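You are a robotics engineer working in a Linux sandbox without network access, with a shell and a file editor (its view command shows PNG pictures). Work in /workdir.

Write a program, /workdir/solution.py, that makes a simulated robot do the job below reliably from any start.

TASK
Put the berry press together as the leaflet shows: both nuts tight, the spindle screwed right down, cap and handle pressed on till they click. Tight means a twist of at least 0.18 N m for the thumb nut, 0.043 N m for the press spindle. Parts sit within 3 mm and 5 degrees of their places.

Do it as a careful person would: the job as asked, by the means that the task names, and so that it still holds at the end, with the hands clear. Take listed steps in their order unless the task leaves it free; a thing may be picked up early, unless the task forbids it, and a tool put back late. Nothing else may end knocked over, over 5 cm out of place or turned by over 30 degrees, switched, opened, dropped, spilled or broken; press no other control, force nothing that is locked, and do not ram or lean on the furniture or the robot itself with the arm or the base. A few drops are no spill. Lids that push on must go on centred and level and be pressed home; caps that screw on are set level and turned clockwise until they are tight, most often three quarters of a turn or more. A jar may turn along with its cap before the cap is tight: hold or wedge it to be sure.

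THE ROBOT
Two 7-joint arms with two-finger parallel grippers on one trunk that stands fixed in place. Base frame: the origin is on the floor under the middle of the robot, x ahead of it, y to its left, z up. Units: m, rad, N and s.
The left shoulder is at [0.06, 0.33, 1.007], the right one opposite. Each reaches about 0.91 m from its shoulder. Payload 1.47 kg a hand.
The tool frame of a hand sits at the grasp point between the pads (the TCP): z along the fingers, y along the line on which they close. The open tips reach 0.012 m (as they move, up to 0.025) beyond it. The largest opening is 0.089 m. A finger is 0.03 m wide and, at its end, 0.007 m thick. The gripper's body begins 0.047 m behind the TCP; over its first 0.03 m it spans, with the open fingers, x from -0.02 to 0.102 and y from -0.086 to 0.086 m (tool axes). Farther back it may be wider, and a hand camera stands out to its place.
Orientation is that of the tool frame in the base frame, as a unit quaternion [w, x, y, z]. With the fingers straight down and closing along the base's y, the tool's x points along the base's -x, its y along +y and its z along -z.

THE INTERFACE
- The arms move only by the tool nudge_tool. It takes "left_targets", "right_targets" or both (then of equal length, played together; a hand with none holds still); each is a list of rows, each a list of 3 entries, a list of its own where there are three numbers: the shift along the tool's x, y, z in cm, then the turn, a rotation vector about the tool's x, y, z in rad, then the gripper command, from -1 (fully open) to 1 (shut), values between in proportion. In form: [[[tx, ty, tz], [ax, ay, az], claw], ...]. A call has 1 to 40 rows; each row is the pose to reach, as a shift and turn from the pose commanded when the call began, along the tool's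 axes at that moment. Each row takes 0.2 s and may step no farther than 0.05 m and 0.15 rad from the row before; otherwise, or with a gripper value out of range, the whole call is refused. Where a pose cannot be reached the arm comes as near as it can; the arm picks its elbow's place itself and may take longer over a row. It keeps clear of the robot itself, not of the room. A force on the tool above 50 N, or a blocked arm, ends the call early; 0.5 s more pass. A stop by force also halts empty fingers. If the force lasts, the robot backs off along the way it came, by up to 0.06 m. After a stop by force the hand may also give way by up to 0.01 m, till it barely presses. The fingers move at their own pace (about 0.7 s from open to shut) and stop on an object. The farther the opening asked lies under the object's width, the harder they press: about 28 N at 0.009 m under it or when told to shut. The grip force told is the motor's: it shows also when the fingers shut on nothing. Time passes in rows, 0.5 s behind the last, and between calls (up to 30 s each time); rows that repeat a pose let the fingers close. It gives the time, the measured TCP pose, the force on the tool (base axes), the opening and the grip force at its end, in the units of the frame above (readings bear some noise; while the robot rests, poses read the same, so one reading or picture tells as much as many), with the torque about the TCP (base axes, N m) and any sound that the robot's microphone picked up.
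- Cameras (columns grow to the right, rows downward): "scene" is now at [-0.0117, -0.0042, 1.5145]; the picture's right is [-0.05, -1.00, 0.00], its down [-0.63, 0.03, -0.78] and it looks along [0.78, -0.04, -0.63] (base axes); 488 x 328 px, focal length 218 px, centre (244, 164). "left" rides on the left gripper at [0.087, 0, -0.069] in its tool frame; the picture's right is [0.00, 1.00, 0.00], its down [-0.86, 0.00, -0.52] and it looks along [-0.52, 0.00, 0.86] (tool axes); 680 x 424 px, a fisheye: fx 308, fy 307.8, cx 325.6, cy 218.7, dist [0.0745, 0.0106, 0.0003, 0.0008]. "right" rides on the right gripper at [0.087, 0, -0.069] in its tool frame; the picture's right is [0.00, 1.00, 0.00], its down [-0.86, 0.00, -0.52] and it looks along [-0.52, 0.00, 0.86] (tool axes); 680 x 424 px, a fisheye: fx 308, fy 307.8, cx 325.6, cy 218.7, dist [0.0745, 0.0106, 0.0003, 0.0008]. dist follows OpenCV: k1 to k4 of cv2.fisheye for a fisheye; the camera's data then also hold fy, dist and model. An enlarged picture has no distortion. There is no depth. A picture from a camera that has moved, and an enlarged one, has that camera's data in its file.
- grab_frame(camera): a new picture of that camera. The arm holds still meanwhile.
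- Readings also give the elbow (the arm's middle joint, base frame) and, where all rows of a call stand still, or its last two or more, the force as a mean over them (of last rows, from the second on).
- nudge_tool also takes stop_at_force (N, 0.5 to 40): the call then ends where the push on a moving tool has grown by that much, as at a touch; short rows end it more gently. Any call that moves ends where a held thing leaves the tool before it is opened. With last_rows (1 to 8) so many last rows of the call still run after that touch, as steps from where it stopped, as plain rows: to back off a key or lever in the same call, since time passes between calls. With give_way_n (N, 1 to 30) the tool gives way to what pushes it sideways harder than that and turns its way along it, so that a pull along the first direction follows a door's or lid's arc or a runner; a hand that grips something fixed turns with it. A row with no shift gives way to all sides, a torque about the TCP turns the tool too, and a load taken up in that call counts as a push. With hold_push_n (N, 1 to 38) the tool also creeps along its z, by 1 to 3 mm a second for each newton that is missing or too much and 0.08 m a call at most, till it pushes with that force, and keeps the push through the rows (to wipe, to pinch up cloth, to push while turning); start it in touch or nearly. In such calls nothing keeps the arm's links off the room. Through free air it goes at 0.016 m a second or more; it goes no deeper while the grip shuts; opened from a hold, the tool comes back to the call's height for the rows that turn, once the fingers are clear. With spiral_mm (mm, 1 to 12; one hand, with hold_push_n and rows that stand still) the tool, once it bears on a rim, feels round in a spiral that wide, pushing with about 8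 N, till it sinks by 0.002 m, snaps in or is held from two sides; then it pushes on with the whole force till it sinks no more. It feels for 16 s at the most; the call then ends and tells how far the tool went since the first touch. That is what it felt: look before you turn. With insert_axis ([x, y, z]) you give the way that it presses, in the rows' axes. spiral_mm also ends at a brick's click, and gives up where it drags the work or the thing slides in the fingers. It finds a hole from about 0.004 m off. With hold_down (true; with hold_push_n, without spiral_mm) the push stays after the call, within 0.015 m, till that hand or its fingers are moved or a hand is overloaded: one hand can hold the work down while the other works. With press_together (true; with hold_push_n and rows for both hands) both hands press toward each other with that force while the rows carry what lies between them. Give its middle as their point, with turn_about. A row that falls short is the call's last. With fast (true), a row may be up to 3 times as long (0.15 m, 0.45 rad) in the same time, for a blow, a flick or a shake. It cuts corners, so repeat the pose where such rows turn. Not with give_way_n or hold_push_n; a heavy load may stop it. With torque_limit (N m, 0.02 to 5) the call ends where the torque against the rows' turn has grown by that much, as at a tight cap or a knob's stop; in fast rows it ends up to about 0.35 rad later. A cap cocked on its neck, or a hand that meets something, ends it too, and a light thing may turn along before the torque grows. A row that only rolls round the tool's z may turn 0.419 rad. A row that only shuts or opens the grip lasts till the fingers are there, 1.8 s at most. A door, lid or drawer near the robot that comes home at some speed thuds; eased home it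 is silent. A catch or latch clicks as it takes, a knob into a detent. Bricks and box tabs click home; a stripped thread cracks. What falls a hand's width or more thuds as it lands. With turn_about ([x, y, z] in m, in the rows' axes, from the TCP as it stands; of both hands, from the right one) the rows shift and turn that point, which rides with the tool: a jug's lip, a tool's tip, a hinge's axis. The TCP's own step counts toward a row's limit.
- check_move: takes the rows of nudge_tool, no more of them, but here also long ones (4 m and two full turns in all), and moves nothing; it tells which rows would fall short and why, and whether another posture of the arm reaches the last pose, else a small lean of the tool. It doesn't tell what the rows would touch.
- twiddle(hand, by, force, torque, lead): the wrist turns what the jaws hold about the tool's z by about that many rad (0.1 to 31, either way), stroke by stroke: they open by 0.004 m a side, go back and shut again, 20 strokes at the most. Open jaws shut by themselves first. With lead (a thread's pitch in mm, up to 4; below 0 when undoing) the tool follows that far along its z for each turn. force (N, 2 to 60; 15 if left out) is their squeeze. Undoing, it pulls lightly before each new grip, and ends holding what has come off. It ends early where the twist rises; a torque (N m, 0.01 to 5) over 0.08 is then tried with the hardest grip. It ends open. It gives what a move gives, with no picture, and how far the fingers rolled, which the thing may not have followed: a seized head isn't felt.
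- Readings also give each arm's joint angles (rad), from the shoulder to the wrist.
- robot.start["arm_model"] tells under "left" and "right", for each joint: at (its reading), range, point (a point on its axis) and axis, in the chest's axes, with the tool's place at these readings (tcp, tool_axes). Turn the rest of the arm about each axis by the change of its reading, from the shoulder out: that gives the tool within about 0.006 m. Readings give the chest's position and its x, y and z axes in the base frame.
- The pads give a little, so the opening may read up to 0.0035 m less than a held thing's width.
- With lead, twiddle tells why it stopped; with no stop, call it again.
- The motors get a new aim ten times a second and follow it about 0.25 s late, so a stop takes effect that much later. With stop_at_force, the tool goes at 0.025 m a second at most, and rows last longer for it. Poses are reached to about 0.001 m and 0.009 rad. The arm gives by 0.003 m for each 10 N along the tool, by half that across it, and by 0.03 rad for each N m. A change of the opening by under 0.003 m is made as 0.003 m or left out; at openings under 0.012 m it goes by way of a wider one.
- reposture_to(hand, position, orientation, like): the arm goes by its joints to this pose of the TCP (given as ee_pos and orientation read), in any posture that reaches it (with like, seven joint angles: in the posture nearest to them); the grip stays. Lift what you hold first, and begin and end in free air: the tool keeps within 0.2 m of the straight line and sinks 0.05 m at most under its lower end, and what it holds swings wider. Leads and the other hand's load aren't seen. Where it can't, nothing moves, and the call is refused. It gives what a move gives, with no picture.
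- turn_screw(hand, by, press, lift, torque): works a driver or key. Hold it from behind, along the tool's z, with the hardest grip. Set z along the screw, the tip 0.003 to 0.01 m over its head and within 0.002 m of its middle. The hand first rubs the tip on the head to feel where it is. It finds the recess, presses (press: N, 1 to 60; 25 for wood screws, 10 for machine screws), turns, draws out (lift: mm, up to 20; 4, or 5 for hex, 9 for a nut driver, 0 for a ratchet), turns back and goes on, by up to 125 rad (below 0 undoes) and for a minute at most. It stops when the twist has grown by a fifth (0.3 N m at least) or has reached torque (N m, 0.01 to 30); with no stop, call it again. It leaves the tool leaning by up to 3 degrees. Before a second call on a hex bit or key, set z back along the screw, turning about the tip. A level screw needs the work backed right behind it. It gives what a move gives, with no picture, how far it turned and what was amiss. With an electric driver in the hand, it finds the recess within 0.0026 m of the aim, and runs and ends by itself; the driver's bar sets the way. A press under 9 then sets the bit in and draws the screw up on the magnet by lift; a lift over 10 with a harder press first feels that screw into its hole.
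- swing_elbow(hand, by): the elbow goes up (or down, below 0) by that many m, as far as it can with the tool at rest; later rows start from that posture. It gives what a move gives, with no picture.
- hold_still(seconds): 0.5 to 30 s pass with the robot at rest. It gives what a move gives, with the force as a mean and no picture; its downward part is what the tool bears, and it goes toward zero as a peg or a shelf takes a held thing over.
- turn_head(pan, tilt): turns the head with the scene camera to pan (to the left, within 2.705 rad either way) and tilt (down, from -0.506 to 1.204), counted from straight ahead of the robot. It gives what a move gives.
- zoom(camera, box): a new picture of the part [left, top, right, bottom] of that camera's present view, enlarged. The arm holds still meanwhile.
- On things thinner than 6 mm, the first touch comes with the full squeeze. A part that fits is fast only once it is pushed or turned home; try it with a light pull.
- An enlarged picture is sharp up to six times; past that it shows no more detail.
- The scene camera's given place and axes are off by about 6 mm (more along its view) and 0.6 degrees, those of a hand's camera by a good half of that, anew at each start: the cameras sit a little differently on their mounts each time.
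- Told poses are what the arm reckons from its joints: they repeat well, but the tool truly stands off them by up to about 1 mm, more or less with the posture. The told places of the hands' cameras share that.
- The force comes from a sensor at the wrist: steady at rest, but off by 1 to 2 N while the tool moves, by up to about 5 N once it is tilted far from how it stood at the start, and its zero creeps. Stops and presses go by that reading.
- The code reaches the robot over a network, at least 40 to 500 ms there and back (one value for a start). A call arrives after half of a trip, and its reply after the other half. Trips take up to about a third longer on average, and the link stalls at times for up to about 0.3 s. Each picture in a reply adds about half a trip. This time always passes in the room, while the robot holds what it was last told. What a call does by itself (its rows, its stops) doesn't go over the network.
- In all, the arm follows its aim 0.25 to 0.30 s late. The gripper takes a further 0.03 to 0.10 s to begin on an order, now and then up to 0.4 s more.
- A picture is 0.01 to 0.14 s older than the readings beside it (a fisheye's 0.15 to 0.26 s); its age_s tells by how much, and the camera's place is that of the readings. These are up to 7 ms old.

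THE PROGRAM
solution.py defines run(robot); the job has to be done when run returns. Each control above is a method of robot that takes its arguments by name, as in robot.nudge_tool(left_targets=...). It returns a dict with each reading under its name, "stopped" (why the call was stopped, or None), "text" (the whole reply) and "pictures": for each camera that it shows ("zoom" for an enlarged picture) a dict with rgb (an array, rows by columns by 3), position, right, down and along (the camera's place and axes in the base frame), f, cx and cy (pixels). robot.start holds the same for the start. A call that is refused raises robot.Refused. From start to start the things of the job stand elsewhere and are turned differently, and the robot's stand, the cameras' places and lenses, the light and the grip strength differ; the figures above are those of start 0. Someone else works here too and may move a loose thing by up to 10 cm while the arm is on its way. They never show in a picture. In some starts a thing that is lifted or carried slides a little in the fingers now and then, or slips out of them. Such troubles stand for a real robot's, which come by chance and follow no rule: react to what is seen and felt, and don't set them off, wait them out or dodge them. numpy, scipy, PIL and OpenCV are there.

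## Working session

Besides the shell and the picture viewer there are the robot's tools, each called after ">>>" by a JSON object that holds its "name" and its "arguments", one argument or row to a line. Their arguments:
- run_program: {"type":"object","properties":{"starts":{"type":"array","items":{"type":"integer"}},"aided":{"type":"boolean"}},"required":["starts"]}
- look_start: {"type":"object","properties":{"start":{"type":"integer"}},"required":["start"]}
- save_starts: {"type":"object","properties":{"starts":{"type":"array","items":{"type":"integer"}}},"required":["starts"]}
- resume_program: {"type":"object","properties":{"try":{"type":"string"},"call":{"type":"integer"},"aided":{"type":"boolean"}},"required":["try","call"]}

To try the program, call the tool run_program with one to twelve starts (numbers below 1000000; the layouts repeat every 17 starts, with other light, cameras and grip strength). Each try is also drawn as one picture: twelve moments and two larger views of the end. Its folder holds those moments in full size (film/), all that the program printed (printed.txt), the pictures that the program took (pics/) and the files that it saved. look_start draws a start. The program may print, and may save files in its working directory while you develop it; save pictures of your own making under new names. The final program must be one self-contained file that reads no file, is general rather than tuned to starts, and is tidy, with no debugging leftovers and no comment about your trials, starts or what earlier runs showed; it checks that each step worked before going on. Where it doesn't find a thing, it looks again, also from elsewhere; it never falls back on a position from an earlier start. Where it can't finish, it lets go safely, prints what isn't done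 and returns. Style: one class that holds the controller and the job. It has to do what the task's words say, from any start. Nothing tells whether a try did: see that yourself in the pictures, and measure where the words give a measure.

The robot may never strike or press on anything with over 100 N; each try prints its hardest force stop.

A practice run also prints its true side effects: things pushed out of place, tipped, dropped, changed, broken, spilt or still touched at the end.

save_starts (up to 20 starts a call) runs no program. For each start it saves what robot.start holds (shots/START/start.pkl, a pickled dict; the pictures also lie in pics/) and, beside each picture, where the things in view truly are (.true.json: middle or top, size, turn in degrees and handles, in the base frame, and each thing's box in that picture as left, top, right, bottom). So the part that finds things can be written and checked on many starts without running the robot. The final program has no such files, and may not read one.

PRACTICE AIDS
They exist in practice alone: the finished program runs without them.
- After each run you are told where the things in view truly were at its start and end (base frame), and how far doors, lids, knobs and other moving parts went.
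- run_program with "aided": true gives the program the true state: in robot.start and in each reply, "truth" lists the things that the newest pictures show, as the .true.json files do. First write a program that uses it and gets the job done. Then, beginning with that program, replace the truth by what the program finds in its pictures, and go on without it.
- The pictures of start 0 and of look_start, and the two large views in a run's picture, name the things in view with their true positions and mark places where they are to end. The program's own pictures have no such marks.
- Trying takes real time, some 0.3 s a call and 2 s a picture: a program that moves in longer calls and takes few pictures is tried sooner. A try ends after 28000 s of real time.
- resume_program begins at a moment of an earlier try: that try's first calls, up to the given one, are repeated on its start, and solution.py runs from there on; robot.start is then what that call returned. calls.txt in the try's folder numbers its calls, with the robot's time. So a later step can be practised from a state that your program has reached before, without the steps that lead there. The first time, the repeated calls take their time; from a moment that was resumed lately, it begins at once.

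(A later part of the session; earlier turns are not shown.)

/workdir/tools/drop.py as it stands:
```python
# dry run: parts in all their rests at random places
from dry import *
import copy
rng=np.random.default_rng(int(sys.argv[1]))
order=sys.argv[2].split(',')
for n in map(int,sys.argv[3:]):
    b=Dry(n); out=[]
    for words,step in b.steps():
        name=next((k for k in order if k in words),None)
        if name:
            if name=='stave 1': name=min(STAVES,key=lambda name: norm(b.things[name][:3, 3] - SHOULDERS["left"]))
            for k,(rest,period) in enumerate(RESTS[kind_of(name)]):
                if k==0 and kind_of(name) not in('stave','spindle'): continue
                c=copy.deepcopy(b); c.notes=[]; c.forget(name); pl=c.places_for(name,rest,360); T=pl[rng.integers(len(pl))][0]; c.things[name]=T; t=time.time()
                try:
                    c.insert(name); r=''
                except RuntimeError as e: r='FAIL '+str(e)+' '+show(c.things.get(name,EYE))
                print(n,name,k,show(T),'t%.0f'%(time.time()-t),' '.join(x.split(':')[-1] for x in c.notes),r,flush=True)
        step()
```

```bash
cd /workdir; sed -n 262,308p dev/p6_job.py; cat dev/p7_steps.py
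```

```text
    def close_on(self, name, width, T):
        self.move(backed(T, 0.03), step=0.02)
        self.feel(T, 5, step=0.005)
        if norm(self.tool()[:3, 3] - T[:3, 3]) > 2.5 * MM:
            raise RuntimeError(f"the fingers did not get to the {name}")
        self.set_fingers(0)
        if not max(width - 4.5 * MM, 1.5 * MM) < self.opening() < width + 3 * MM:
            self.set_fingers(width + ROOM)
            raise RuntimeError(f"the fingers did not close on the {name}")
        self.load = name, moved(inv(T) @ self.forget(name), (inv(self.tool()) @ T)[:3, 3] * [1, 0, 1])
        self.span = self.opening()

    def lift(self, height):
        if self.feel(drawn_in(self.hand, moved(self.tool(), UP * height), 0.995), 18, step=0.005):
            raise RuntimeError(f"the {self.load[0]} is stuck")

    def let_go(self, host=None):
        name, held = self.load
        self.things[name], self.load = self.tool() @ held, None
        if host:
            self.hosts[name] = host
        self.set_fingers(self.span + ROOM + 2 * MM)
        self.move(drawn_in(self.hand, backed(self.tool(), 0.05), 0.99), step=0.02)

    def lower_into(self, host, seat, depth):
        """Lowers the part in the hand to its seat, a pose in the host's frame, feeling round for it if it catches."""
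        name, held = self.load

        def tool_for(rise):
            return moved(self.things[host] @ seat @ inv(self.load[1]), UP * rise)

        def seated(force):
            touched = self.feel(tool_for(-0.008 - 0.0005 * force), force, step=0.002)
            log('OFF', self.load[0], touched, rel(inv(self.things[host] @ seat) @ self.tool() @ self.load[1]))
            return (self.tool() - tool_for(0))[2, 3] < np.clip(0.4 * depth, 3.5 * MM, 8 * MM)

        for attempt in range(4):
            self.travel(drawn_in(self.hand, tool_for(depth + 0.018), 0.99))
            self.check_load(held)
            if not self.locate(host):
                continue
            self.move(tool_for(depth + 0.013), tool_for(depth + 0.007), step=0.01)
            if norm((self.tool() - tool_for(0))[:2, 3]) > 3 * MM:
                break
            if seated(4) or seated(8):
                return
            if attempt:

    # ------------------------------------------------------------ the steps of the leaflet

    def insert(self, name):
        """Fetches a part and lowers it to a free seat, unless it is there, and keeps hold of it; gives the seat's pose."""
        host, seats, depth = SEATS[kind_of(name)]
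        for _ in range(5):
            there, free = self.in_place(name), self.vacant(name, host, seats)
            if there:
                nearest = min(free, key=lambda T: norm((T - self.things[name])[:2, 3]))
                free = [moved(nearest, UP * (self.things[name] - nearest)[2, 3])]
            goals = np.vstack([turned(T, SYMMETRY[kind_of(name)]) for T in free])
            goal = self.take(name, goals, True, 0 if there else depth * MM)
            if goal is not None:
                seat = inv(self.things[host]) @ goal
                if there:
                    self.move(moved(self.tool(), (goal - self.tool())[:3, 3] * [1, 1, 0]), step=0.002)
                else:
                    self.lift(0.04)
                    self.lower_into(host, seat, depth * MM)
                return self.things[host] @ seat
            if there:
                break
            self.stage(name, free)
        raise RuntimeError(f"no grip on the {name} suits its place")

    def confirm(self, name, seat):
        """Looks whether a part that has been let go sits in its seat."""
        self.things[name] = seat
        view = self.look_at(self.points_of(name), 0.012)
        T, support = self.fit(name, seat, [view], 3 * MM, lift=2 * MM, tilt=0.02)
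        log('CONFIRM', name, rel(inv(seat) @ T), '%.2f' % support)
        if support < 0.25 or norm((T - seat)[:3, 3]) > 4 * MM:
            self.lost[name] = self.forget(name)[:3, 3]
            raise RuntimeError(f"the {name} is not in its place")

    def in_place(self, name):
        return self.hosts.get(name) == SEATS[kind_of(name)][0]

    def put_in(self, name):
        if not self.in_place(name):
            seat = self.insert(name)
            self.let_go(SEATS[kind_of(name)][0])
            self.confirm(name, seat)

    def put_staves_in(self, count):
        """Puts staves in until so many are: stray ones before those in the rack, and of these the nearest."""
        while sum(map(self.in_place, STAVES)) < count:
            self.put_in(min(STAVES, key=lambda name: (self.in_place(name), name in self.hosts,
                                                      norm(self.things[name][:3, 3] - SHOULDERS["left"]))))

    def touch_top(self, name):
        """Sets the shut fingertips on the middle of a part's top; gives the height of that in the pan."""
        top = self.things[name][:3, 3] + UP * (surface(kind_of(name))[:, 2].max() + fingertip(0))
        hand = min(SHOULDERS, key=lambda hand: max(stretch(hand, upright(top, 0)), 0.98) + 0.001 * (hand != self.hand))
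        self.use(hand)
        self.gap[hand], T = 0, upright(top, bearing(hand, top))
        self.travel(moved(T, UP * 0.02))
        self.move(moved(T, UP * 0.009), step=0.01)
        if not self.feel(moved(T, -UP * 0.012), 3, step=0.002):
            self.lost[name] = self.forget(name)[:3, 3]
            raise RuntimeError(f"the {name} is not in its place")
        return self.tool()[2, 3] - fingertip(0) - self.things["pan"][2, 3]

    def press_on(self, name):
        """Puts a part on and presses it straight down, ever harder, until it clicks."""
        if not self.in_place(name):
            self.sounds = []
            self.put_in(name)
        log('TOP', name, '%.1f' % (1000 * self.touch_top(name)))
        rest, pushed = self.force(), np.zeros(3)
        for _ in range(16):
            force = self.force() - rest
            if force[2] > 41 or "snap" in self.sounds and force[2] > 12:
                break
            step = np.clip(force * 0.5 * MM, -2 * MM, 2 * MM) * [1, 1, 0] - UP * 2.5 * MM
            pushed += step
            self.move(moved(self.tool(), step))
        self.move(moved(self.tool(), -pushed), moved(self.tool(), UP * 0.02 - pushed), step=0.005)
        log('TOP', name, '%.1f' % (1000 * self.touch_top(name)), [sound for sound in self.sounds if sound])
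        self.move(moved(self.tool(), UP * 0.02), step=0.01)
        if "snap" not in self.sounds:
            raise RuntimeError(f"the {name} did not click")

    def screw_on(self, name):
        """Sets a screw on its thread and turns it until it is tight and right down."""
        (host, _, _), (lead, torque, height) = SEATS[kind_of(name)], THREADS[kind_of(name)]
        self.things[name], self.hosts[name], self.load = self.insert(name), host, None
        for _ in range(6):
            stopped = self.call("twiddle", hand=self.hand, by=25, lead=lead, force=15, torque=torque)["stopped"]
            if stopped:
                break
        self.gap[self.hand] = self.opening()
        self.move(drawn_in(self.hand, backed(self.tool(), 0.05), 0.99), step=0.02)
        self.things[name][2, 3] = self.things["pan"][2, 3] + height * MM
        view = self.look_at(self.points_of(name), 0.012)
        T, support = self.fit(name, self.things[name], [view], 4 * MM, lift=4 * MM, spin=0.5)
        log('CONFIRM', name, rel(inv(self.things[name]) @ T), '%.2f' % support)
        rise = self.touch_top(name) - surface(kind_of(name))[:, 2].max() - height * MM
        log('RISE', name, '%.1f' % (rise * 1000), stopped)
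        self.things[name][2, 3] += rise
        self.move(moved(self.tool(), UP * 0.02), step=0.01)
        if rise > 3 * MM or "twist" not in (stopped or ""):
            raise RuntimeError(f"the {name} is not screwed down tight")

    def get_ready(self):
        views = self.survey()
        self.calibrate("right")
        self.calibrate("left")
        self.refine(views)
        self.lost = {name: self.things["pan"][:3, 3] for name in [*NUTS, *SEATS, "block"]
                     if name not in self.things and name not in ("stave", "nut")}

    def steps(self):
        yield "look over the table", self.get_ready
        yield "bring the pan within reach", self.bring_pan_near
        yield "put the sieve in", functools.partial(self.put_in, "sieve")
        for count, name in enumerate(STAVES, 1):
            yield f"put {name} in", functools.partial(self.put_staves_in, count)
        for step, name in ((self.put_in, "hoop"), (self.put_in, "ram"), (self.press_on, "cap"), (self.put_in, "yoke"),
                           (self.screw_on, "nut 1"), (self.screw_on, "nut 2"), (self.screw_on, "spindle"), (self.press_on, "handle")):
            yield f"{step.__name__.replace('_', f' the {name} ')}", functools.partial(step, name)

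    # ------------------------------------------------------------ seeing it through

    def recover(self):
        """After a mishap: gets the hand clear and empty, and finds what is lost."""
        if self.load:
            self.feel(drawn_in(self.hand, moved(self.tool(), UP * 0.03), 0.99), 18)
            self.put_away()
        elif self.tool()[2, 3] < 1.05:
            self.set_fingers(max(self.gap[self.hand], self.opening() + 4 * MM))
            self.feel(drawn_in(self.hand, backed(self.tool(), 0.04), 0.99), 12)

    def persist(self, step):
        """Does a step, and tries again after a mishap; gives whether it got done."""
        patience = 10
        while patience > 0:
            try:
                if patience < 10:
                    self.recover()
                for name in list(self.lost):
                    self.look_for(name)
                step()
                return True
            except (RuntimeError, LookupError, self.robot.Refused) as trouble:
                print(f"Trouble: {trouble}"[:160])
                patience -= 5 if isinstance(trouble, LookupError) else 1
        return False

    def run(self):
        steps = self.steps()
        for words, step in steps:
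            if not self.persist(step):
                print("Not done:", ", ".join([words] + [words for words, _ in steps]))
                self.persist(self.recover)
                break
        else:
            print("The berry press is together.")
        self.persist(self.park)
```

```bash
cd /workdir; cat dev/p5_robot.py
```

```text
class BerryPress:
    """Drives both arms and puts the berry press together.

    A step that goes wrong raises RuntimeError; the part is then looked for and the step is tried again."""

    def __init__(self, robot):
        self.robot = robot
        self.reading = dict(robot.start)
        self.lens = {hand: {key: robot.start["pictures"][hand][key] for key in ("f", "cx", "cy", "dist")} for hand in SHOULDERS}
        self.gap = {hand: WIDEST for hand in SHOULDERS}
        self.mount = {hand: MOUNT for hand in SHOULDERS}
        self.hand = None        # the hand at work; the other one is parked
        self.load = None        # the part in that hand, and its pose in the tool's frame
        self.span = 0.0         # the opening at which it was gripped
        self.tone = {}          # the table's colour in each camera
        self.table = None       # the height of the table's top
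        self.top = None         # its outline
        self.things = {}        # the poses of all that stands on it
        self.hosts = {}         # for a thing that sits in or on another one, that one's name
        self.lost = {}          # the things that have to be looked for, and where they were last
        self.doubts = {}        # how often in a row a thing was not recognised where it should be
        self.awkward = []       # poses in which a part could not be gripped as needed
        self.posture = {}       # each arm's joint angles when it is parked
        self.sounds = []        # what has been heard

    # ------------------------------------------------------------ moving

    def call(self, control, **arguments):
        reply = getattr(self.robot, control)(**arguments)
        self.reading.update(reply)
        self.sounds.append(reply.get("heard") or "")
        return reply

    def tool(self):
        w, x, y, z = self.reading[self.hand + "_orientation"]
        return pose(self.reading[self.hand + "_ee_pos"], Rotation.from_quat([x, y, z, w]).as_rotvec())

    def force(self):
        return np.array(self.reading[self.hand + "_ft_force"])

    def opening(self):
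        return self.reading[self.hand + "_opening"]

    def route(self, ways, step, turn_step=0.14, dwell=1):
        """The tool's poses on straight lines from where it is through the given poses."""
        roll = self.reading[self.hand + "_joint angles"][6] * (1 if self.hand == "left" else -1)
        here, poses = coordinates(self.hand, self.tool(), roll), []
        for way in ways:
            there = coordinates(self.hand, way)
            change = there - here
            count = int(max(norm(change[:3]) / step, np.hypot(change[3], norm(change[4:])) / turn_step)) + 1
            poses += [upright(c[:3], c[3], c[4:]) for c in np.linspace(here, there, count + 1)[1:]] + [way] * dwell
            here = there
        return poses

    def rows(self, poses):
        claw = float(np.clip(1 - 2 * self.gap[self.hand] / WIDEST, -1, 1))
        rows, turn = [], np.zeros(3)
        for step in inv(self.tool()) @ np.array(poses):
            short = turn_of(step)
            turn = min(short, short - 2 * np.pi * unit(short), key=lambda option: norm(option - turn))
            rows.append([(step[:3, 3] * 100).tolist(), turn.tolist(), claw])
        return {self.hand + "_targets": rows}

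    def play(self, poses, **options):
        """Runs the poses as rows; gives the reason for a stop, or None."""
        for first in range(0, len(poses), 40):
            stopped = self.call("nudge_tool", **self.rows(poses[first:first + 40]), **options)["stopped"]
            if self.load and ("left the tool" in (stopped or "") or self.opening() < self.span / 2):
                name, self.load = self.load[0], None
                self.lost[name] = self.tool()[:3, 3]
                raise RuntimeError(f"the {name} slipped out of the fingers")
            if stopped:
                return stopped
        return None

    def move(self, *ways, step=0.045):
        stopped = self.play(self.route(ways, step))
        if stopped:
            raise RuntimeError(stopped)

    def feel(self, goal, force, step=0.004):
        """Moves toward the goal until something is touched; gives whether it was."""
        stopped = self.play(self.route([goal], step, dwell=0), stop_at_force=force)
        if stopped and "as was asked" not in stopped:
            raise RuntimeError(stopped)
        return bool(stopped)

    def set_fingers(self, gap):
        self.gap[self.hand] = min(gap, WIDEST)
        self.play([self.tool()] * 2)

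    def use(self, hand):
        """Parks the hand at work, if it is another one, and goes on with this one."""
        if self.hand not in (None, hand):
            self.park()
        self.hand = hand

    def park(self):
        """Takes the hand to its side of the table, and the arm back to its usual posture."""
        hand = self.hand
        T = upright(SHOULDERS[hand] * [1, 1.4, 1] + [0.36, 0, 0.09], 0.0)
        stopped = self.play(self.route(self.clear_way(T), 0.045))
        if stopped and self.tool()[2, 3] < 1.0:
            raise RuntimeError(stopped)
        joints = np.array(self.reading[hand + "_joint angles"])
        usual = self.posture.setdefault(hand, joints)
        if not self.load and (stopped or np.abs(joints - usual).max() > 0.6):
            self.call("reposture_to", hand=hand, position=T[:3, 3].tolist(), orientation=[0, 1, 0, 0], like=usual.tolist())

    # ------------------------------------------------------------ keeping clear

    def cloud(self, *without):
        """Points on all the things that stand about, but for those named; the lowest first."""
        points = np.vstack([np.zeros((0, 3))] + [apply(T, surface(kind_of(name))[:, :3])
                                                 for name, T in self.things.items() if name not in without])
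        return points[np.argsort(points[:, 2])]

    def carried(self):
        """The solids of the part in the hand, in the tool's frame."""
        return placed(MODELS[kind_of(self.load[0])]["solids"], self.load[1]) if self.load else []

    def clearance(self, hand, T, opening, cloud, carried=()):
        """The least room between the hand at T (with the solids that it carries) and the cloud or the table."""
        room = np.inf
        for solid in placed([*finger_solids(opening), *HAND_BODY, *carried], T) + [forearm_solid(hand, T)]:
            bottom = lowest(solid)
            near = cloud[bisect.bisect(cloud[:, 2], bottom - 0.03):]
            near = near[(near - solid["T"][:3, 3]) ** 2 @ np.ones(3) < (norm(solid["half"]) + 0.03) ** 2]
            room = min(room, bottom - (self.table or 0) + 2 * MM, distance(near, [solid]).min() if len(near) else room)
        return room

    def spare_room(self, goal):
        """A function that tells, for a pose on the way to the goal, how much more room there is than is needed."""
        hand, start, cloud, carried = self.hand, self.tool(), self.cloud(), self.carried()
        opening = self.opening() if self.load else max(self.opening(), self.gap[hand])
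        ends = [(T, max(self.clearance(hand, T, opening, cloud, carried), 0) - 1.5 * MM) for T in (start, goal)]

        def spare(T):
            needs = [room + 0.25 * norm((T - end)[:2, 3]) + 0.03 * norm(turn_of(inv(end) @ T)) for end, room in ends]
            return self.clearance(hand, T, opening, cloud, carried) - min(0.025, *needs)

        return spare

    def clear_way(self, goal):
        """The corners of the lowest way to the goal that is clear."""
        start, spare, best = self.tool(), self.spare_room(goal), (-np.inf, None)
        for height in np.arange(min(start[2, 3], goal[2, 3]), max(1.17, start[2, 3] + 0.01), 0.035):
            ways = [drawn_in(self.hand, moved(T, UP * (height - T[2, 3]))) for T in (start, goal) if height > T[2, 3] + MM]
            least = np.inf
            for T in self.route(ways + [goal], 0.02, 0.2, dwell=0):
                least = min(least, spare(T))
                if least <= best[0]:
                    break
            else:
                best = least, ways + [goal]
            if best[0] >= 0:
                break
        return best[1]

    def travel(self, goal):
        """Goes to the goal by a clear way; a load is carried low for as long as there is room."""
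        climb = (goal - self.tool())[2, 3]
        if self.load and climb > 0.05:
            spare, level = self.spare_room(goal), self.route([moved(goal, -UP * climb)], 0.02, 0.2, dwell=0)
            low = list(itertools.takewhile(lambda T: spare(T) >= 0, level))
            if len(low) > 6:
                self.move(low[-4])
        self.move(*self.clear_way(goal))

    # ------------------------------------------------------------ looking

    def picture(self, box):
        """An enlarged picture from the working hand's camera."""
        hand = self.hand
        shot = self.call("zoom", camera=hand, box=[int(round(edge)) for edge in box])["pictures"]["zoom"]
        axes = Rotation.from_matrix(np.array([shot["right"], shot["down"], shot["along"]]).T)
        tool, rgb = pose(self.tool()[:3, 3], axes.as_rotvec()) @ inv(pose(turn=turn_of(MOUNT))), np.asarray(shot["rgb"])
        return dict(camera=hand, rgb=rgb, soft=cv2.GaussianBlur(rgb.astype(np.float32), (0, 0), 0.8), f=shot["f"],
                    centre=np.array([shot["cx"], shot["cy"]]) - 0.5, tool=tool, T=tool @ self.mount[hand],
                    fingers=placed(finger_solids(self.opening()), inv(self.mount[hand])),
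                    load=placed(self.carried(), inv(self.mount[hand])))

    def look_at(self, points, margin=0.01):
        """An enlarged picture from the working hand that takes in the points."""
        seen, lens = apply(inv(self.tool() @ self.mount[self.hand]), points), self.lens[self.hand]
        angle = np.arctan2(np.hypot(seen[:, 0], seen[:, 1]), seen[:, 2])[:, None]
        bent = angle * (1 + sum(k * angle ** (2 * n + 2) for n, k in enumerate(lens["dist"])))
        pixels = np.clip(unit(seen[:, :2]) * bent * lens["f"] + [lens["cx"], lens["cy"]], (70, 0), (590, 424))
        middle, size = (pixels.max(0) + pixels.min(0)) / 2, np.ptp(pixels, axis=0).max() / 2
        size = max(size + margin * lens["f"] / np.linalg.norm(seen, axis=1).mean(), 60)
        half = np.minimum(size, np.minimum(middle, (680, 424) - middle).clip(20))
        return self.picture(np.clip([*(middle - half), *(middle + half)], 0, [680, 424, 680, 424]))

    def points_of(self, name):
        return apply(self.things[name], surface(kind_of(name))[:200, :3])

    def covers(self, view, *without):
        """The solids that may hide something in a view, in its camera's frame."""
        solids = view["fingers"] + view["load"]
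        for name, T in self.things.items():
            seen_as = inv(view["T"]) @ T
            if name not in without:
                solids += [solid for solid in placed(MODELS[kind_of(name)]["solids"], seen_as) if in_sight(view, solid)]
        return solids

    def prepare(self, view, *without):
        """Sorts the pixels by paint, and marks those that the known things explain."""
        if "maps" not in view:
            view["maps"] = paint_maps(view, self.tone[view["camera"]])
        view["free"] = np.ones(view["rgb"].shape[:2], np.float32)
        blank(view, self.covers(view, *without))

    def fit(self, name, T, views, reach, lift=1.5 * MM, tilt=1e-4, spin=0.1, without=(), padding=0):
        """The pose near T at which the thing's edges fit the views, and how much of its outline was found."""
        covers = {id(view): self.covers(view, name, *without) for view in views}
        x, support = align(MODELS[kind_of(name)], views, lambda x, view: inv(view["T"]) @ moved(T, x[:3], x[3:]),
                           [reach, reach, lift, tilt, tilt, spin], reach, lambda view: covers[id(view)], padding)
        return moved(T, x[:3], x[3:]), support

    def family(self, name):
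        """A thing and all that sits in or on it."""
        return [name] + [member for part, host in self.hosts.items() if host == name for member in self.family(part)]

    def note(self, name, T):
        """Takes a thing's new pose; what sits in or on it goes along."""
        change = T @ inv(self.things.setdefault(name, T))
        self.things.update({member: change @ self.things[member] for member in self.family(name)})

    def forget(self, name):
        self.hosts.pop(name, None)
        return self.things.pop(name, None)

    def vacant(self, name, host, seats):
        """The poses of those seats that no other part of the kind has taken."""
        others = [T for other, T in self.things.items() if other != name and kind_of(other) == kind_of(name)]
        poses = [self.things[host] @ seat for seat in seats] if host in self.things else []
        return [T for T in poses if all(norm((T - other)[:3, 3]) > 0.025 for other in others)]

    def best_fit(self, name, guessed, without, lift):
        """The best of some pairs of a guessed pose and a view, once fitted: its merit from 0 to 1, and its pose."""
        kind, best = kind_of(name), (0.0, None)
        reach = max(4 * MM, 0.09 * np.abs(surface(kind)[:, :2]).max())
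        for T, view in guessed:
            for _ in range(2):
                T, support = self.fit(name, T, [view], reach, lift, without=without)
            best = max(best, (support * likeness(kind, view, T)[0], T), key=lambda guess: guess[0])
        return best

    def search(self, name, views, table, without=()):
        """The best place for the thing, standing as usual, that one of the views shows: its merit and its pose."""
        found, lift = [], 0.012 if not self.table else 2 * MM if self.mount[self.hand] is MOUNT else 0.3 * MM
        for view in views:
            self.prepare(view, name, *without)
            found += [(*guess, view) for guess in guesses(kind_of(name), *RESTS[kind_of(name)][0], view, table)[:3]]
        found.sort(key=lambda guess: -guess[0])
        return self.best_fit(name, [guess[1:] for guess in found[:8]], without, lift)

    def spot(self, name, views, least):
        """Searches the views for a loose part that stands as usual, on the table or in its stand; notes it if it is found."""
        merit, T = self.search(name, views, self.table)
        host, seats, _ = STANDS.get(kind_of(name), (None, [], 0))
        for view in views if host else ():
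            self.prepare(view, name, host)
        standing, seat = self.best_fit(name, itertools.product(self.vacant(name, host, seats), views), (), 2 * MM)
        log('    spot', name, '%.2f %.2f' % (merit, standing), T is not None and show(T))
        if 1.4 * standing > max(merit, least):
            self.things[name], self.hosts[name] = seat, host
        elif merit > least:
            self.things[name] = T

    def spot_stand(self, name, views):
        """Searches the views for the rack or the block, which may have been moved with what stands in them."""
        members = self.family(name)
        if name in self.things:
            T, support = self.fit(name, self.things[name], views, 4 * MM, 0.3 * MM)
            if support > 0.5:
                self.note(name, T)
                return True
        shape = "full rack" if name == "rack" and (len(members) > 5 or name not in self.things) else name
        merit, T = self.search(shape, views, self.table, members)
        log('    spot stand', name, '%.2f' % merit, T is not None and show(T))
        if merit > 0.35:
            before = self.things.get(name, T)
            self.note(name, min(turned(T, RESTS[shape][0][1]), key=lambda option: norm(option - before)))
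        return merit > 0.35

    # ------------------------------------------------------------ getting to know the table

    def overview(self, hand, x, y):
        """A picture from high over this point of the table."""
        self.use(hand)
        if not self.load:
            self.gap[hand] = WIDEST
        self.travel(drawn_in(hand, upright((x, y, 1.09), 0.0, (0.45, 0))))
        return self.picture((121, 0, 531, 290))

    def sweep(self, x):
        """Pictures of the whole table, from a row of points at that distance."""
        views = []
        for hand, side in ("left", 1), ("right", -1):
            views += [self.overview(hand, x, side * y) for y in (0.42, 0.12)]
            self.tone.setdefault(hand, table_tone(views[-2:]))
        return views

    def find_pan(self, views):
        """The bowl gives the pan's middle; the posts give its turn, and the spout which way round it is."""
        members = self.family("pan")
        for height in [self.table] if self.table else [0.74, 0.71, 0.77, 0.68, 0.80]:
            merit, bowl = self.search("bowl", views, height, members)
            if merit > 0.15:
                view = min(views, key=lambda view: norm(project(view, apply(inv(view["T"]), bowl[:3, 3])) - view["centre"]))
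                fits = [self.fit("pan", bowl @ at(degrees=degrees), [view], 6 * MM, 0.01, 0.004, without=members)
                        for degrees in range(0, 180, 5)]
                T, support = max(fits, key=lambda fit: fit[1])
                if support > (0.6 if len(members) < 4 else 0.4):
                    spout = [sum(likeness("spout", view, turn)[0] for view in views) for turn in turned(T, 180)]
                    self.note("pan", turned(T, 180)[np.argmax(spout)])
                    self.table = self.table or T[2, 3]
                    return True
        return False

    def find_leaflet(self, views):
        """The leaflet stands in the way of the arms and shows pictures of the parts, so it has to be known."""
        for view in views:
            self.prepare(view, "leaflet")
        shifts, found = np.mgrid[-0.3:0.3:0.012, -0.4:0.4:0.012, 0:1].reshape(3, -1).T, []
        for yaw in np.arange(-0.7, 0.7, 0.05):
            T = flat(0.85, 0, self.table, yaw)
            scores = sum(likeness("leaflet", view, T, shifts) for view in views)
            found.append((scores.max(), moved(T, shifts[scores.argmax()])))
        fits = [self.fit("leaflet", T, views, 0.025) for _, T in sorted(found, key=lambda guess: -guess[0])[:4]]
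        self.things["leaflet"] = self.fit("leaflet", max(fits, key=lambda fit: fit[1])[0], views, 0.008)[0]

    def find_top(self, views):
        spots = np.mgrid[0.2:1.1:0.01, -0.9:0.9:0.01, 0:1].T[0] + UP * self.table
        bare = np.zeros(spots.shape[:2], bool)
        for view in views:
            where = project(view, apply(inv(view["T"]), spots)).astype(np.float32)
            bare |= cv2.remap(cv2.blur(view["maps"]["table"], (9, 9)), where, None, cv2.INTER_NEAREST) > 0.9
        pieces, _ = ndimage.label(bare)
        self.top = spatial.ConvexHull(spots[pieces == np.bincount(pieces[bare]).argmax(), :2]).equations

    def inside_top(self, points):
        """How far inside the table's edge each point lies."""
        return -(np.asarray(points)[..., :2] @ self.top[:, :2].T + self.top[:, 2]).max(-1)

    def find_things(self, views):
        """Finds what is still missing, the surest matches first; gives whether all is known now."""
        if "rack" not in self.things and self.spot_stand("rack", views):
            self.things.update(zip(STAVES, (self.things["rack"] @ slot for slot in RACK_SLOTS)))
            self.hosts.update(dict.fromkeys(STAVES, "rack"))
        if "block" not in self.things:
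            self.spot_stand("block", views)
        parts = ["yoke", "hoop", "ram", "cap", "handle", *NUTS, "sieve", "spindle"]
        for least, name in itertools.product((0.45, 0.3), parts):
            if name not in self.things:
                self.spot(name, views, least)
        return all(name in self.things for name in ["rack", "block", *parts])

    def survey(self):
        """Finds the table and all things on it, from further viewpoints where need be; gives the pictures."""
        self.use("right")
        self.park()
        views = []
        for x in 0.56, 0.46, 0.66:
            latest = self.sweep(x)
            views += latest
            if "pan" not in self.things and self.find_pan(latest):
                self.find_top(latest)
                self.find_leaflet(latest[1::2])
            if "pan" in self.things and self.find_things(latest):
                break
        if "pan" not in self.things or "rack" not in self.things:
            raise RuntimeError("the pan and the rack were not both found")
        return views
```

```bash
cd /workdir; cat dev/e11.py dev/harness.py tools/build.py tools/sl.sh; cat tools/dry.py | head -120
```

```text
def run(robot):
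    b = restore(robot); b.verbose = False
    done = getattr(b, 'done', 0)
    try:
        for k, (words, step) in enumerate(b.steps()):
            if k < done: continue
            log('=====', words)
            ok = b.persist(step)
            if not ok:
                print('GAVE UP at', words); break
            b.done = k + 1; checkpoint(b, words)
        else: print('ALL DONE')
        b.lost = {}; b.persist(b.park)
    except Exception:
        print(traceback.format_exc()[-600:]); log(traceback.format_exc())
    print('t %.0f calls %d cpu %.0f' % (b.reading['t'], COUNT['calls'], time.process_time()))


# ======== development harness
import json, pickle, time, traceback, base64, zlib
np.set_printoptions(precision=4, suppress=True, linewidth=200)
LOG = open('log.txt', 'a')
def log(*a):
    _print(*a, file=LOG, flush=True)
def show(T):
    return '[%.1f %.1f %.1f yaw %.1f tilt %.1f]' % (*(T[:3, 3] * 1000), np.degrees(yaw_of(T)), np.degrees(np.arccos(np.clip(T[2, 2], -1, 1))))
def rel(T):
    return '[%.2f %.2f %.2f | %.2f %.2f %.2f]' % (*(T[:3, 3] * 1000), *np.degrees(turn_of(T)))
COUNT = dict(calls=0, zooms=0)
_call, _picture = BerryPress.call, BerryPress.picture
def call(self, control, **k):
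    t = time.time(); r = _call(self, control, **k); COUNT['calls'] += 1
    if control == 'check_move':
        log('  #%d check' % COUNT['calls'], r['text'][:200])
    elif control != 'zoom':
        hs = [h for h in SHOULDERS if h + '_targets' in k or k.get('hand') == h]
        for h in hs or ['right']:
            log('  #%d t=%.0f %s %s n=%d %s pos %s F %s M %s op %.1f q %s%s' % (COUNT['calls'], r.get('t', -1), control, h, len(k.get(h + '_targets', [])), {a: b for a, b in k.items() if 'targets' not in a and a != 'hand'} or '',
                np.round(np.array(r[h + '_ee_pos']) * 1000, 1).tolist(), r[h + '_ft_force'], r[h + '_torque'], r[h + '_opening'] * 1000, ' '.join('%.1f' % q for q in r[h + '_joint angles']), ' STOP ' + r['stopped'].split('; the commanded')[0].replace('the force on the tool changed by as much as was asked', 'asked').replace('stopped in ', '') if r['stopped'] else ''))
        extra = {a: b for a, b in r.items() if not a.startswith(('left_', 'right_', 'chest', 'head', 'left joints', 'right joints', 'stopped in')) and a not in ('t', 'text', 'stopped', 'pictures', 'truth', 'stops so far') and not a.startswith('hardest')}
        if extra: log('     extra', extra)
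    return r
def picture(self, box):
    v = _picture(self, box); camera = self.hand; v['id'] = COUNT['zooms']; COUNT['zooms'] += 1
    with open('views.pkl', 'ab') as f: pickle.dump(dict({k: x for k, x in v.items() if k in ('camera', 'f', 'T', 'centre', 'tool', 'fingers', 'load', 'id')}, state={k: x for k, x in self.__dict__.items() if k not in ('robot', 'reading')}, opening=self.opening()), f)
    log('  #%d picture %d %s f=%.0f' % (COUNT['calls'], v['id'], camera, v['f']))
    return v
BerryPress.call, BerryPress.picture = call, picture
def checkpoint(self, label):
    state = {k: v for k, v in self.__dict__.items() if k not in ('robot', 'reading')}
    state['reading'] = {k: v for k, v in self.reading.items() if k not in ('pictures', 'truth')}
    pickle.dump((state, dict(COUNT)), open('cp_%d.pkl' % COUNT['calls'], 'wb'))
    log('CHECKPOINT', COUNT['calls'], label, 't=%.0f' % self.reading.get('t', 0), 'cpu %.0f' % time.process_time())
def restore(robot):
    if 'STATE' not in globals():
        return BerryPress(robot)
    b = BerryPress.__new__(BerryPress); b.doubts, b.awkward, b.posture = {}, [], {}; state, count = pickle.loads(zlib.decompress(base64.b64decode(STATE)))
    b.__dict__.update(state); b.robot = robot; COUNT.update(count)
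    return b
_fit = BerryPress.fit
def traced(name, fmt=None):
    old = getattr(BerryPress, name, None)
    if old is None: return
    def new(self, *a, **k):
        t = time.process_time(); log('>', name, *[x for x in a if isinstance(x, (str, int, float, bool))])
        before = dict(self.things); held = self.load
        try:
            r = old(self, *a, **k)
        except Exception as e:
            log('<', name, 'FAILED', repr(e)); raise
        notes = ['%s %s d %s' % (n, show(T), rel(moved(T @ inv(moved(before[n], -before[n][:3, 3])), -before[n][:3, 3])) if n in before else '') for n, T in self.things.items()
                 if (n not in before or not np.allclose(before[n], T)) and (n not in self.hosts or n in [x for x in a if isinstance(x, str)] or n not in before)]
        if self.load and (not held or not np.allclose(held[1], self.load[1])): notes.append('held ' + rel(self.load[1]) + (' d ' + rel(inv(held[1]) @ self.load[1]) if held else ''))
        log('<', name, 'cpu %.1f' % (time.process_time() - t), r if isinstance(r, (str, int, float, bool)) else '', '; '.join(notes) if fmt != 'quiet' else '')
        return r
    setattr(BerryPress, name, new)
for _n in 'survey calibrate refine locate check_load take let_go pull_pan stage hand_over turn_over make_room lower_into look_for put_away recover'.split(): traced(_n)
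def fit(self, name, *a, **k):
    T, s = _fit(self, name, *a, **k)
    if getattr(self, 'verbose', False): log('    fit', name, show(T), '%.2f' % s)
    return T, s
BerryPress.fit = fit
_print = print
def print(*a):
    _print(*a); log('PRINT', *a)
import sys,glob,base64,zlib
src=''.join(open(p).read() for p in sorted(glob.glob('/workdir/dev/p[0-9]*.py')))
if sys.argv[1]=='final':
    src+='\n\ndef run(robot):\n    BerryPress(robot).run()\n'
else:
    src+=open('/workdir/dev/harness.py').read()
    if len(sys.argv)>2: src+='STATE = %r\n'%base64.b64encode(zlib.compress(open(f'/workdir/runs/{sys.argv[2]}/cp_{sys.argv[3]}.pkl','rb').read())).decode()
    src+=open('/workdir/dev/'+sys.argv[1]+'.py').read()
compile(src,'solution.py','exec'); open('/workdir/solution.py','w').write(src); print(len(src.splitlines()),'lines')
#!/bin/bash
# short log: sl.sh RUN FROM_PATTERN NLINES [all]
awk -v p="$2" '$0~p{f=1} f' /workdir/runs/$1/log.txt | grep -v "extra {.hardest\|extra {.stops so\|^> \| check \|^< check_load\|^< lower_into\|^< recover" | sed 's/ M \[[^]]*\]//; s/ q [-0-9. ]*/ /; s/nudge_tool //; s/cpu [0-9.]* //; s/stop_at_force/sf/' | ( [ -n "$4" ] && cat || grep -v "^  #[0-9]* t=[0-9]* [lr][a-z]* n=[0-9]*  pos" ) | cut -c1-190 | head -$3
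from off import *
import traceback
class Dry(BerryPress):
    def __init__(s,n):
        super().__init__(Fake(n)); s.__dict__.update(pickle.load(open(f'/workdir/v/world{n}.pkl','rb'))); s.hand='left'; s.notes=[]; s.worst=1
        for k,T in list(s.things.items()):
            if k not in s.hosts: s.note(k,resting(kind_of(k),T,s.table) if k!='pan' else flat(*T[:2,3],s.table,yaw_of(T)))
        for h in SHOULDERS: s.hand=h; s.setp(upright(SHOULDERS[h]*[1,1.4,1]+[0.36,0,0.09],0.0))
    def setp(s,T):
        x,y,z,w=Rotation.from_matrix(T[:3,:3]).as_quat(); s.reading[s.hand+'_ee_pos']=T[:3,3].copy(); s.reading[s.hand+'_orientation']=[w,x,y,z]
        q=list(s.reading[s.hand+'_joint angles']); q[6]=0; s.reading[s.hand+'_joint angles']=q
    def play(s,poses,**o):
        s.setp(poses[-1]); s.reading[s.hand+'_opening']=s.gap[s.hand] or getattr(s,'w',0)
    def travel(s,goal):
        mv=s.move
        def move(*ways,**k):
            cl=s.cloud(); op=s.opening() if s.load else max(s.opening(),s.gap[s.hand]); R=s.route(ways,0.02,0.2,0)
            c=[s.clearance(s.hand,T,op,cl,s.carried()) for T in R]
            if min(c)<min(0.002,c[0]-0.001): s.notes.append('TIGHT%.0f@%d/%d'%(min(c)*1000,np.argmin(c),len(c)))
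            mv(*ways,**k)
        s.move=move; super().travel(goal); del s.move
    def grip(s,name,grip,width):
        s.w=width; T=s.things[name]@grip; super().grip(name,grip,width); s.notes.append('%s%s%.0f'%(name.replace('stave ','s').replace(' ','')+':',s.hand[0],np.degrees(np.arccos(min(1,-T[2,2])))))
    def hand_over(s,grip,width,place):
        name,held=s.load; s.travel(place@inv(held)); g=s.hand; s.load=None; s.park(); s.hand=OTHER[g]; s.setp(place@grip); s.load=name,inv(grip); s.span=s.w=width; s.gap[s.hand]=0; s.reading[s.hand+'_opening']=width
        s.notes.append('PASS%.0f/%.0f'%tuple(np.degrees(np.arccos(-T[2,2])) for T in (place@inv(held),place@grip)))
    def locate(s,name,reach=0): return True
    def check_load(s,held): pass
    def look_for(s,name): del s.lost[name]
    def call(s,*a,**k): return {}
    def confirm(s,name,seat): s.things[name]=seat
    def reaches(s,hand,ways): s.use(hand); return True
    def lower_into(s,host,seat,depth):
        T=s.things[host]@seat@inv(s.load[1]); s.travel(drawn_in(s.hand,moved(T,UP*(depth+0.018)),0.99)); s.move(T)
    def press_on(s,n): s.put_in(n)
    def screw_on(s,n):
        seat=s.insert(n); s.let_go(SEATS[kind_of(n)][0]); s.things[n]=seat; s.things[n][2,3]=s.things['pan'][2,3]+THREADS[kind_of(n)][2]*MM
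    def pull_pan(s,hand,grip,shift): s.notes.append('pull %s %s'%(hand[0],(shift[:2]*1000).round())); s.note('pan',moved(s.things['pan'],shift))
    def get_ready(s): pass
if __name__=='__main__':
  for n in map(int,sys.argv[1:]):
    b=Dry(n); t=time.time()
    try:
        for words,step in b.steps(): step()
    except Exception as e:
        b.notes.append('FAIL '+words+' '+(repr(e) if isinstance(e,RuntimeError) else traceback.format_exc()))
    print(n,'t%.0f'%(time.time()-t),'short %.0f'%(1000*b.shortfall(b.things['pan'])),' '.join(x for x in b.notes if not (x[0]=='s' and x[1].isdigit() and x.endswith('l0'))),flush=True)
```

```bash
cd /workdir; nproc; python3 tools/build.py e11 && (timeout 500 tools/py tools/dry.py 0 12 & timeout 500 tools/py tools/drop.py 1 "nut 1,hoop" 0 2 & wait)
```

```text
2
2077 lines
0 hoop 1 [725.0 50.0 764.9 yaw 0.0 tilt 180.0] t14 r15 l0 l0 FAIL no grip was found on the hoop [725.0 50.0 764.9 yaw 0.0 tilt 180.0]
0 t24 short 0 sieve:r0 pull r [-133.  -43.] sieve:r0 hoop:l10 ram:l0 cap:l0 yoke:r10 nut1:r0 nut2:r10 nut2:l0 spindle:r15 spindle:r3 spindle:r33 spindle:r0 handle:r0
12 t8 short 0 pull l [-119.   53.] sieve:r0 TIGHT1@24/28 s2:l20 s1:l20 hoop:l10 ram:l0 cap:r0 yoke:r0 nut1:r0 nut2:r0 nut2:l0 spindle:r0 handle:r0
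0 nut 1 1 [475.0 -125.0 752.9 yaw 0.0 tilt 180.0] t40 l0 PASS90/90 r0 
0 nut 1 2 [450.0 -125.0 750.9 yaw -60.0 tilt 90.0] t4 r30 r37 r0 
0 nut 1 3 [550.0 250.0 742.3 yaw -0.0 tilt 45.0] t2 l37 l0 
2 hoop 1 [575.0 -475.0 760.4 yaw 0.0 tilt 180.0] t8 r0 r0 FAIL no grip was found on the hoop [575.0 -475.0 760.4 yaw 0.0 tilt 180.0]
2 nut 1 1 [675.0 125.0 748.4 yaw 0.0 tilt 180.0] t19 l0 PASS90/90 r0 
2 nut 1 2 [750.0 125.0 746.4 yaw -60.0 tilt 90.0] t4 l10 l25 l0 
2 nut 1 3 [500.0 -75.0 737.8 yaw -0.0 tilt 45.0] t2 r37 r0 
```

```bash
cd /workdir; cat dev/p4_hand.py; cat tools/drop.py
```

```text
# ---------------------------------------------------------------- the hand and the arm

SHOULDERS = dict(left=np.array([0.06, 0.33, 1.007]), right=np.array([0.06, -0.33, 1.007]))
OTHER = dict(left="right", right="left")
UPPER_ARM, FOREARM, WRIST_BACK, WRIST_ASIDE = 0.2977, 0.3512, 0.2467, 0.076
WIDEST, ROOM = 0.0888, 0.009
DOWN = pose(turn=(np.pi, 0, 0))
MOUNT = pose((0.0866, 0, -0.0692), (0, -0.5436, 0)) @ flat(yaw=np.pi / 2)


def upright(position, yaw, lean=(0, 0)):
    """A tool pose with the fingers down; they lean toward the level vector lean, by its length."""
    return moved(flat(*position, yaw) @ DOWN, turn=(lean[1], -lean[0], 0))


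def bearing(hand, point):
    return np.arctan2(point[1] - SHOULDERS[hand][1], point[0] - SHOULDERS[hand][0])


def coordinates(hand, T, roll=0.0):
    """Position, yaw and lean of a tool pose; the yaw is counted as the wrist would get there."""
    turn = swing(-UP, T[:3, 2])
    yaw = yaw_of(pose(turn=-turn) @ T @ DOWN)
    middle = bearing(hand, T[:3, 3]) + roll
    return np.array([*T[:3, 3], middle + wrap(yaw - middle), -turn[1], turn[0]])


def fingertip(opening):
    """How far the fingers reach beyond the TCP."""
    return np.interp(opening, [0, 0.022, 0.045, 0.067, 0.089], [0.0245, 0.025, 0.0237, 0.0196, 0.0122])


def finger_solids(opening):
    gap, tip = opening / 2 / MM, fingertip(opening) / MM
    sections = [(gap, gap + 7.2, tip - 18, tip), (gap, gap + 12, tip - 40, tip - 18),
                (gap + 2, gap + 18, tip - 52, tip - 36), (gap + 8, gap + 32, -52, tip - 50), (0, gap + 43, -80, -47)]
    return [slab(15, (outer - inner) / 2, z0, z1, at(0, side * (inner + outer) / 2))
            for inner, outer, z0, z1 in sections for side in (1, -1)] + [slab(21, 52, -77, -47)]


HAND_BODY = [slab(36, 54, -150, -72), slab(12, 17, -125, -75, at(-42)), slab(21, 25, -80, -47, at(83)),
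             slab(25, 25, -105, -62, at(87)), slab(25, 15, -135, -90, at(55)), tube(56, -300, -150)]


def wrist_point(hand, T):
    flange = T[:3, 3] - WRIST_BACK * T[:3, 2]
    inward = SHOULDERS[hand] - flange
    return flange + WRIST_ASIDE * unit(inward - T[:3, 2] * (inward @ T[:3, 2]))


def stretch(hand, T):
    """The distance from shoulder to wrist as a share of the arm's length."""
    return norm(wrist_point(hand, T) - SHOULDERS[hand]) / (UPPER_ARM + FOREARM)


def forearm_solid(hand, T):
    """The forearm in the base frame, for an elbow that is about halfway up."""
    wrist = wrist_point(hand, T)
    length = min(norm(wrist - SHOULDERS[hand]), UPPER_ARM + FOREARM)
    way = unit(SHOULDERS[hand] - wrist)
    bend = np.arccos(np.clip((length ** 2 + FOREARM ** 2 - UPPER_ARM ** 2) / (2 * length * FOREARM), -1, 1))
    return tube(55, -60, FOREARM / MM, 0, pose(wrist, swing(UP, unit(way + 0.5 * np.tan(bend) * unit(UP - way * way[2])))))


def backed(T, length):
    """The tool drawn back along its fingers."""
    return moved(T, -length * T[:3, 2])


def drawn_in(hand, T, most=0.975):
    """The pose moved toward the shoulder, on the level, until the arm reaches it."""
    for _ in range(60):
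        if stretch(hand, T) <= most:
            break
        T = moved(T, -0.005 * heading(bearing(hand, T[:3, 3])))
    return T


def strain(hand, poses, opening, table, rise=0.04, most_lean=1.1):
    """How awkward each of a stack of tool poses, and rising from it, is for the arm; infinite where it won't do."""
    place, across, along = poses[:, :3, 3], poses[:, :3, 0], poses[:, :3, 2]
    lean = np.arccos(np.clip(-along[:, 2], -1, 1))
    inward = SHOULDERS[hand] - place + WRIST_BACK * along
    outward = -unit(inward - along * (inward * along).sum(1, keepdims=True))
    level = unit((place - SHOULDERS[hand]) * [1, 1, 0])
    ahead = level + (along - UP) * (level * along).sum(1, keepdims=True) / np.minimum(along[:, 2:] - 1, -0.1)
    roll = np.arccos(np.clip((across * ahead).sum(1), -1, 1))
    reach = np.max([np.linalg.norm(inward + WRIST_ASIDE * outward - shift, axis=1) for shift in (0, UP * rise, -rise * along)], axis=0)
    reach /= UPPER_ARM + FOREARM
    camera = place[:, 2] + 0.104 * across[:, 2] - 0.047 * along[:, 2] - 0.025 * np.abs(poses[:, 2, 1])
    tips = place[:, 2] + fingertip(opening) * along[:, 2] - np.abs(poses[:, 2, :2]) @ [0.015, opening / 2 + 0.007]
    able = (lean < most_lean) & (roll < 2.8) & (reach < 0.988) & (camera > table + 0.007) & (tips > table + 0.7 * MM)
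    return np.where(able, 0.7 * lean + 0.5 * lean ** 2 + 0.08 * roll ** 2 + 8 * np.maximum(reach - 0.93, 0), np.inf)


@functools.cache
def grips(kind, final):
    """Grips on a part: the tool's pose in the part's frame, the width held, and a cost.

    A leaning finger gets down to a low part only with its corner, so the spot may lie off the pad's middle."""
    found = []
    for number, (spot, width, depth) in enumerate(HOLDS[kind][:1] if final else HOLDS[kind]):
        most, tip = LEANS.get(kind, 0) if final else 180, fingertip(width * MM) / MM
        offsets = [(0, depth)]
        if not final:
            offsets += [(0, tip - 6), (0, tip - 3.5)] + [(side * aside, tip - back) for side in (1, -1)
                                                         for aside, back in ((6, 9), (10, 6.5), (10, 4.5), (12, 3))]
        for degrees, side, (aside, deep) in itertools.product(range(-most, most + 1, 10), (0, 180), offsets):
            found.append((spot @ tipped(degrees, side) @ DOWN @ at(-aside, 0, -deep), width * MM,
                          0.5 * number + 0.02 * abs(aside) + 0.02 * abs(deep - depth) + 0.02 * abs(degrees) * final))
    return [(grip, width, cost) for grip, width, cost in found
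            if distance(apply(inv(grip), surface(kind)[:, :3]), finger_solids(width + 3 * MM) + HAND_BODY).min() > 0]


@functools.cache
def hand_skin(opening):
    return skin(finger_solids(opening) + HAND_BODY[:5], 6 * MM)[:, :3]


def meeting(kind, giver, first, width, table):
    """How the other hand can take over a part from the grip first, to hold it from above.

    Gives that hand's grip and its width, and the part's pose as they meet; None if the hands would collide."""
    giving = placed(finger_solids(width) + finger_solids(width + ROOM) + HAND_BODY, first)
    across = unit(SHOULDERS[OTHER[giver]] - SHOULDERS[giver])
    (spot, span, depth), best = HOLDS[kind][0], (np.inf, None)
    for shallower, turn, side in itertools.product((0, 4), turned(EYE, SYMMETRY[kind], 30), (0, 180)):
        second = turn @ spot @ at(degrees=side) @ DOWN @ at(z=-depth - shallower)
        level = pose(turn=swing(unit(first[:3, 2] - second[:3, 2]), across))
        poses = np.array([pose((0.5, 0, table + 0.4), across * roll) @ level for roll in np.radians(range(0, 360, 15))])
        costs = strain(giver, poses @ first, 0, table, 0, 1.7) + strain(OTHER[giver], poses @ second, 0, table, 0, 1.7)
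        if costs.min() + 0.1 * shallower < best[0]:
            swept = [apply(backed(second, back), hand_skin(span * MM + ROOM)) for back in (0, 0.02, 0.04)]
            if distance(np.vstack([*swept, apply(second, hand_skin(span * MM))]), giving).min() > 2.5 * MM:
                best = costs.min() + 0.1 * shallower, (second, span * MM, poses[costs.argmin()])
    return best[1]
# dry run: parts in all their rests at random places
from dry import *
import copy
rng=np.random.default_rng(int(sys.argv[1]))
order=sys.argv[2].split(',')
for n in map(int,sys.argv[3:]):
    b=Dry(n); out=[]
    for words,step in b.steps():
        name=next((k for k in order if k in words),None)
        if name:
            if name=='stave 1': name=min(STAVES,key=lambda name: norm(b.things[name][:3, 3] - SHOULDERS["left"]))
            for k,(rest,period) in enumerate(RESTS[kind_of(name)]):
                if k==0 and kind_of(name) not in('stave','spindle'): continue
                c=copy.deepcopy(b); c.notes=[]; c.forget(name); pl=c.places_for(name,rest,360); T=pl[rng.integers(len(pl))][0]; c.things[name]=T; t=time.time()
                try:
                    c.insert(name); r=''
                except RuntimeError as e: r='FAIL '+str(e)+' '+show(c.things.get(name,EYE))
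                print(n,name,k,show(T),'t%.0f'%(time.time()-t),' '.join(x.split(':')[-1] for x in c.notes),r,flush=True)
        step()
```

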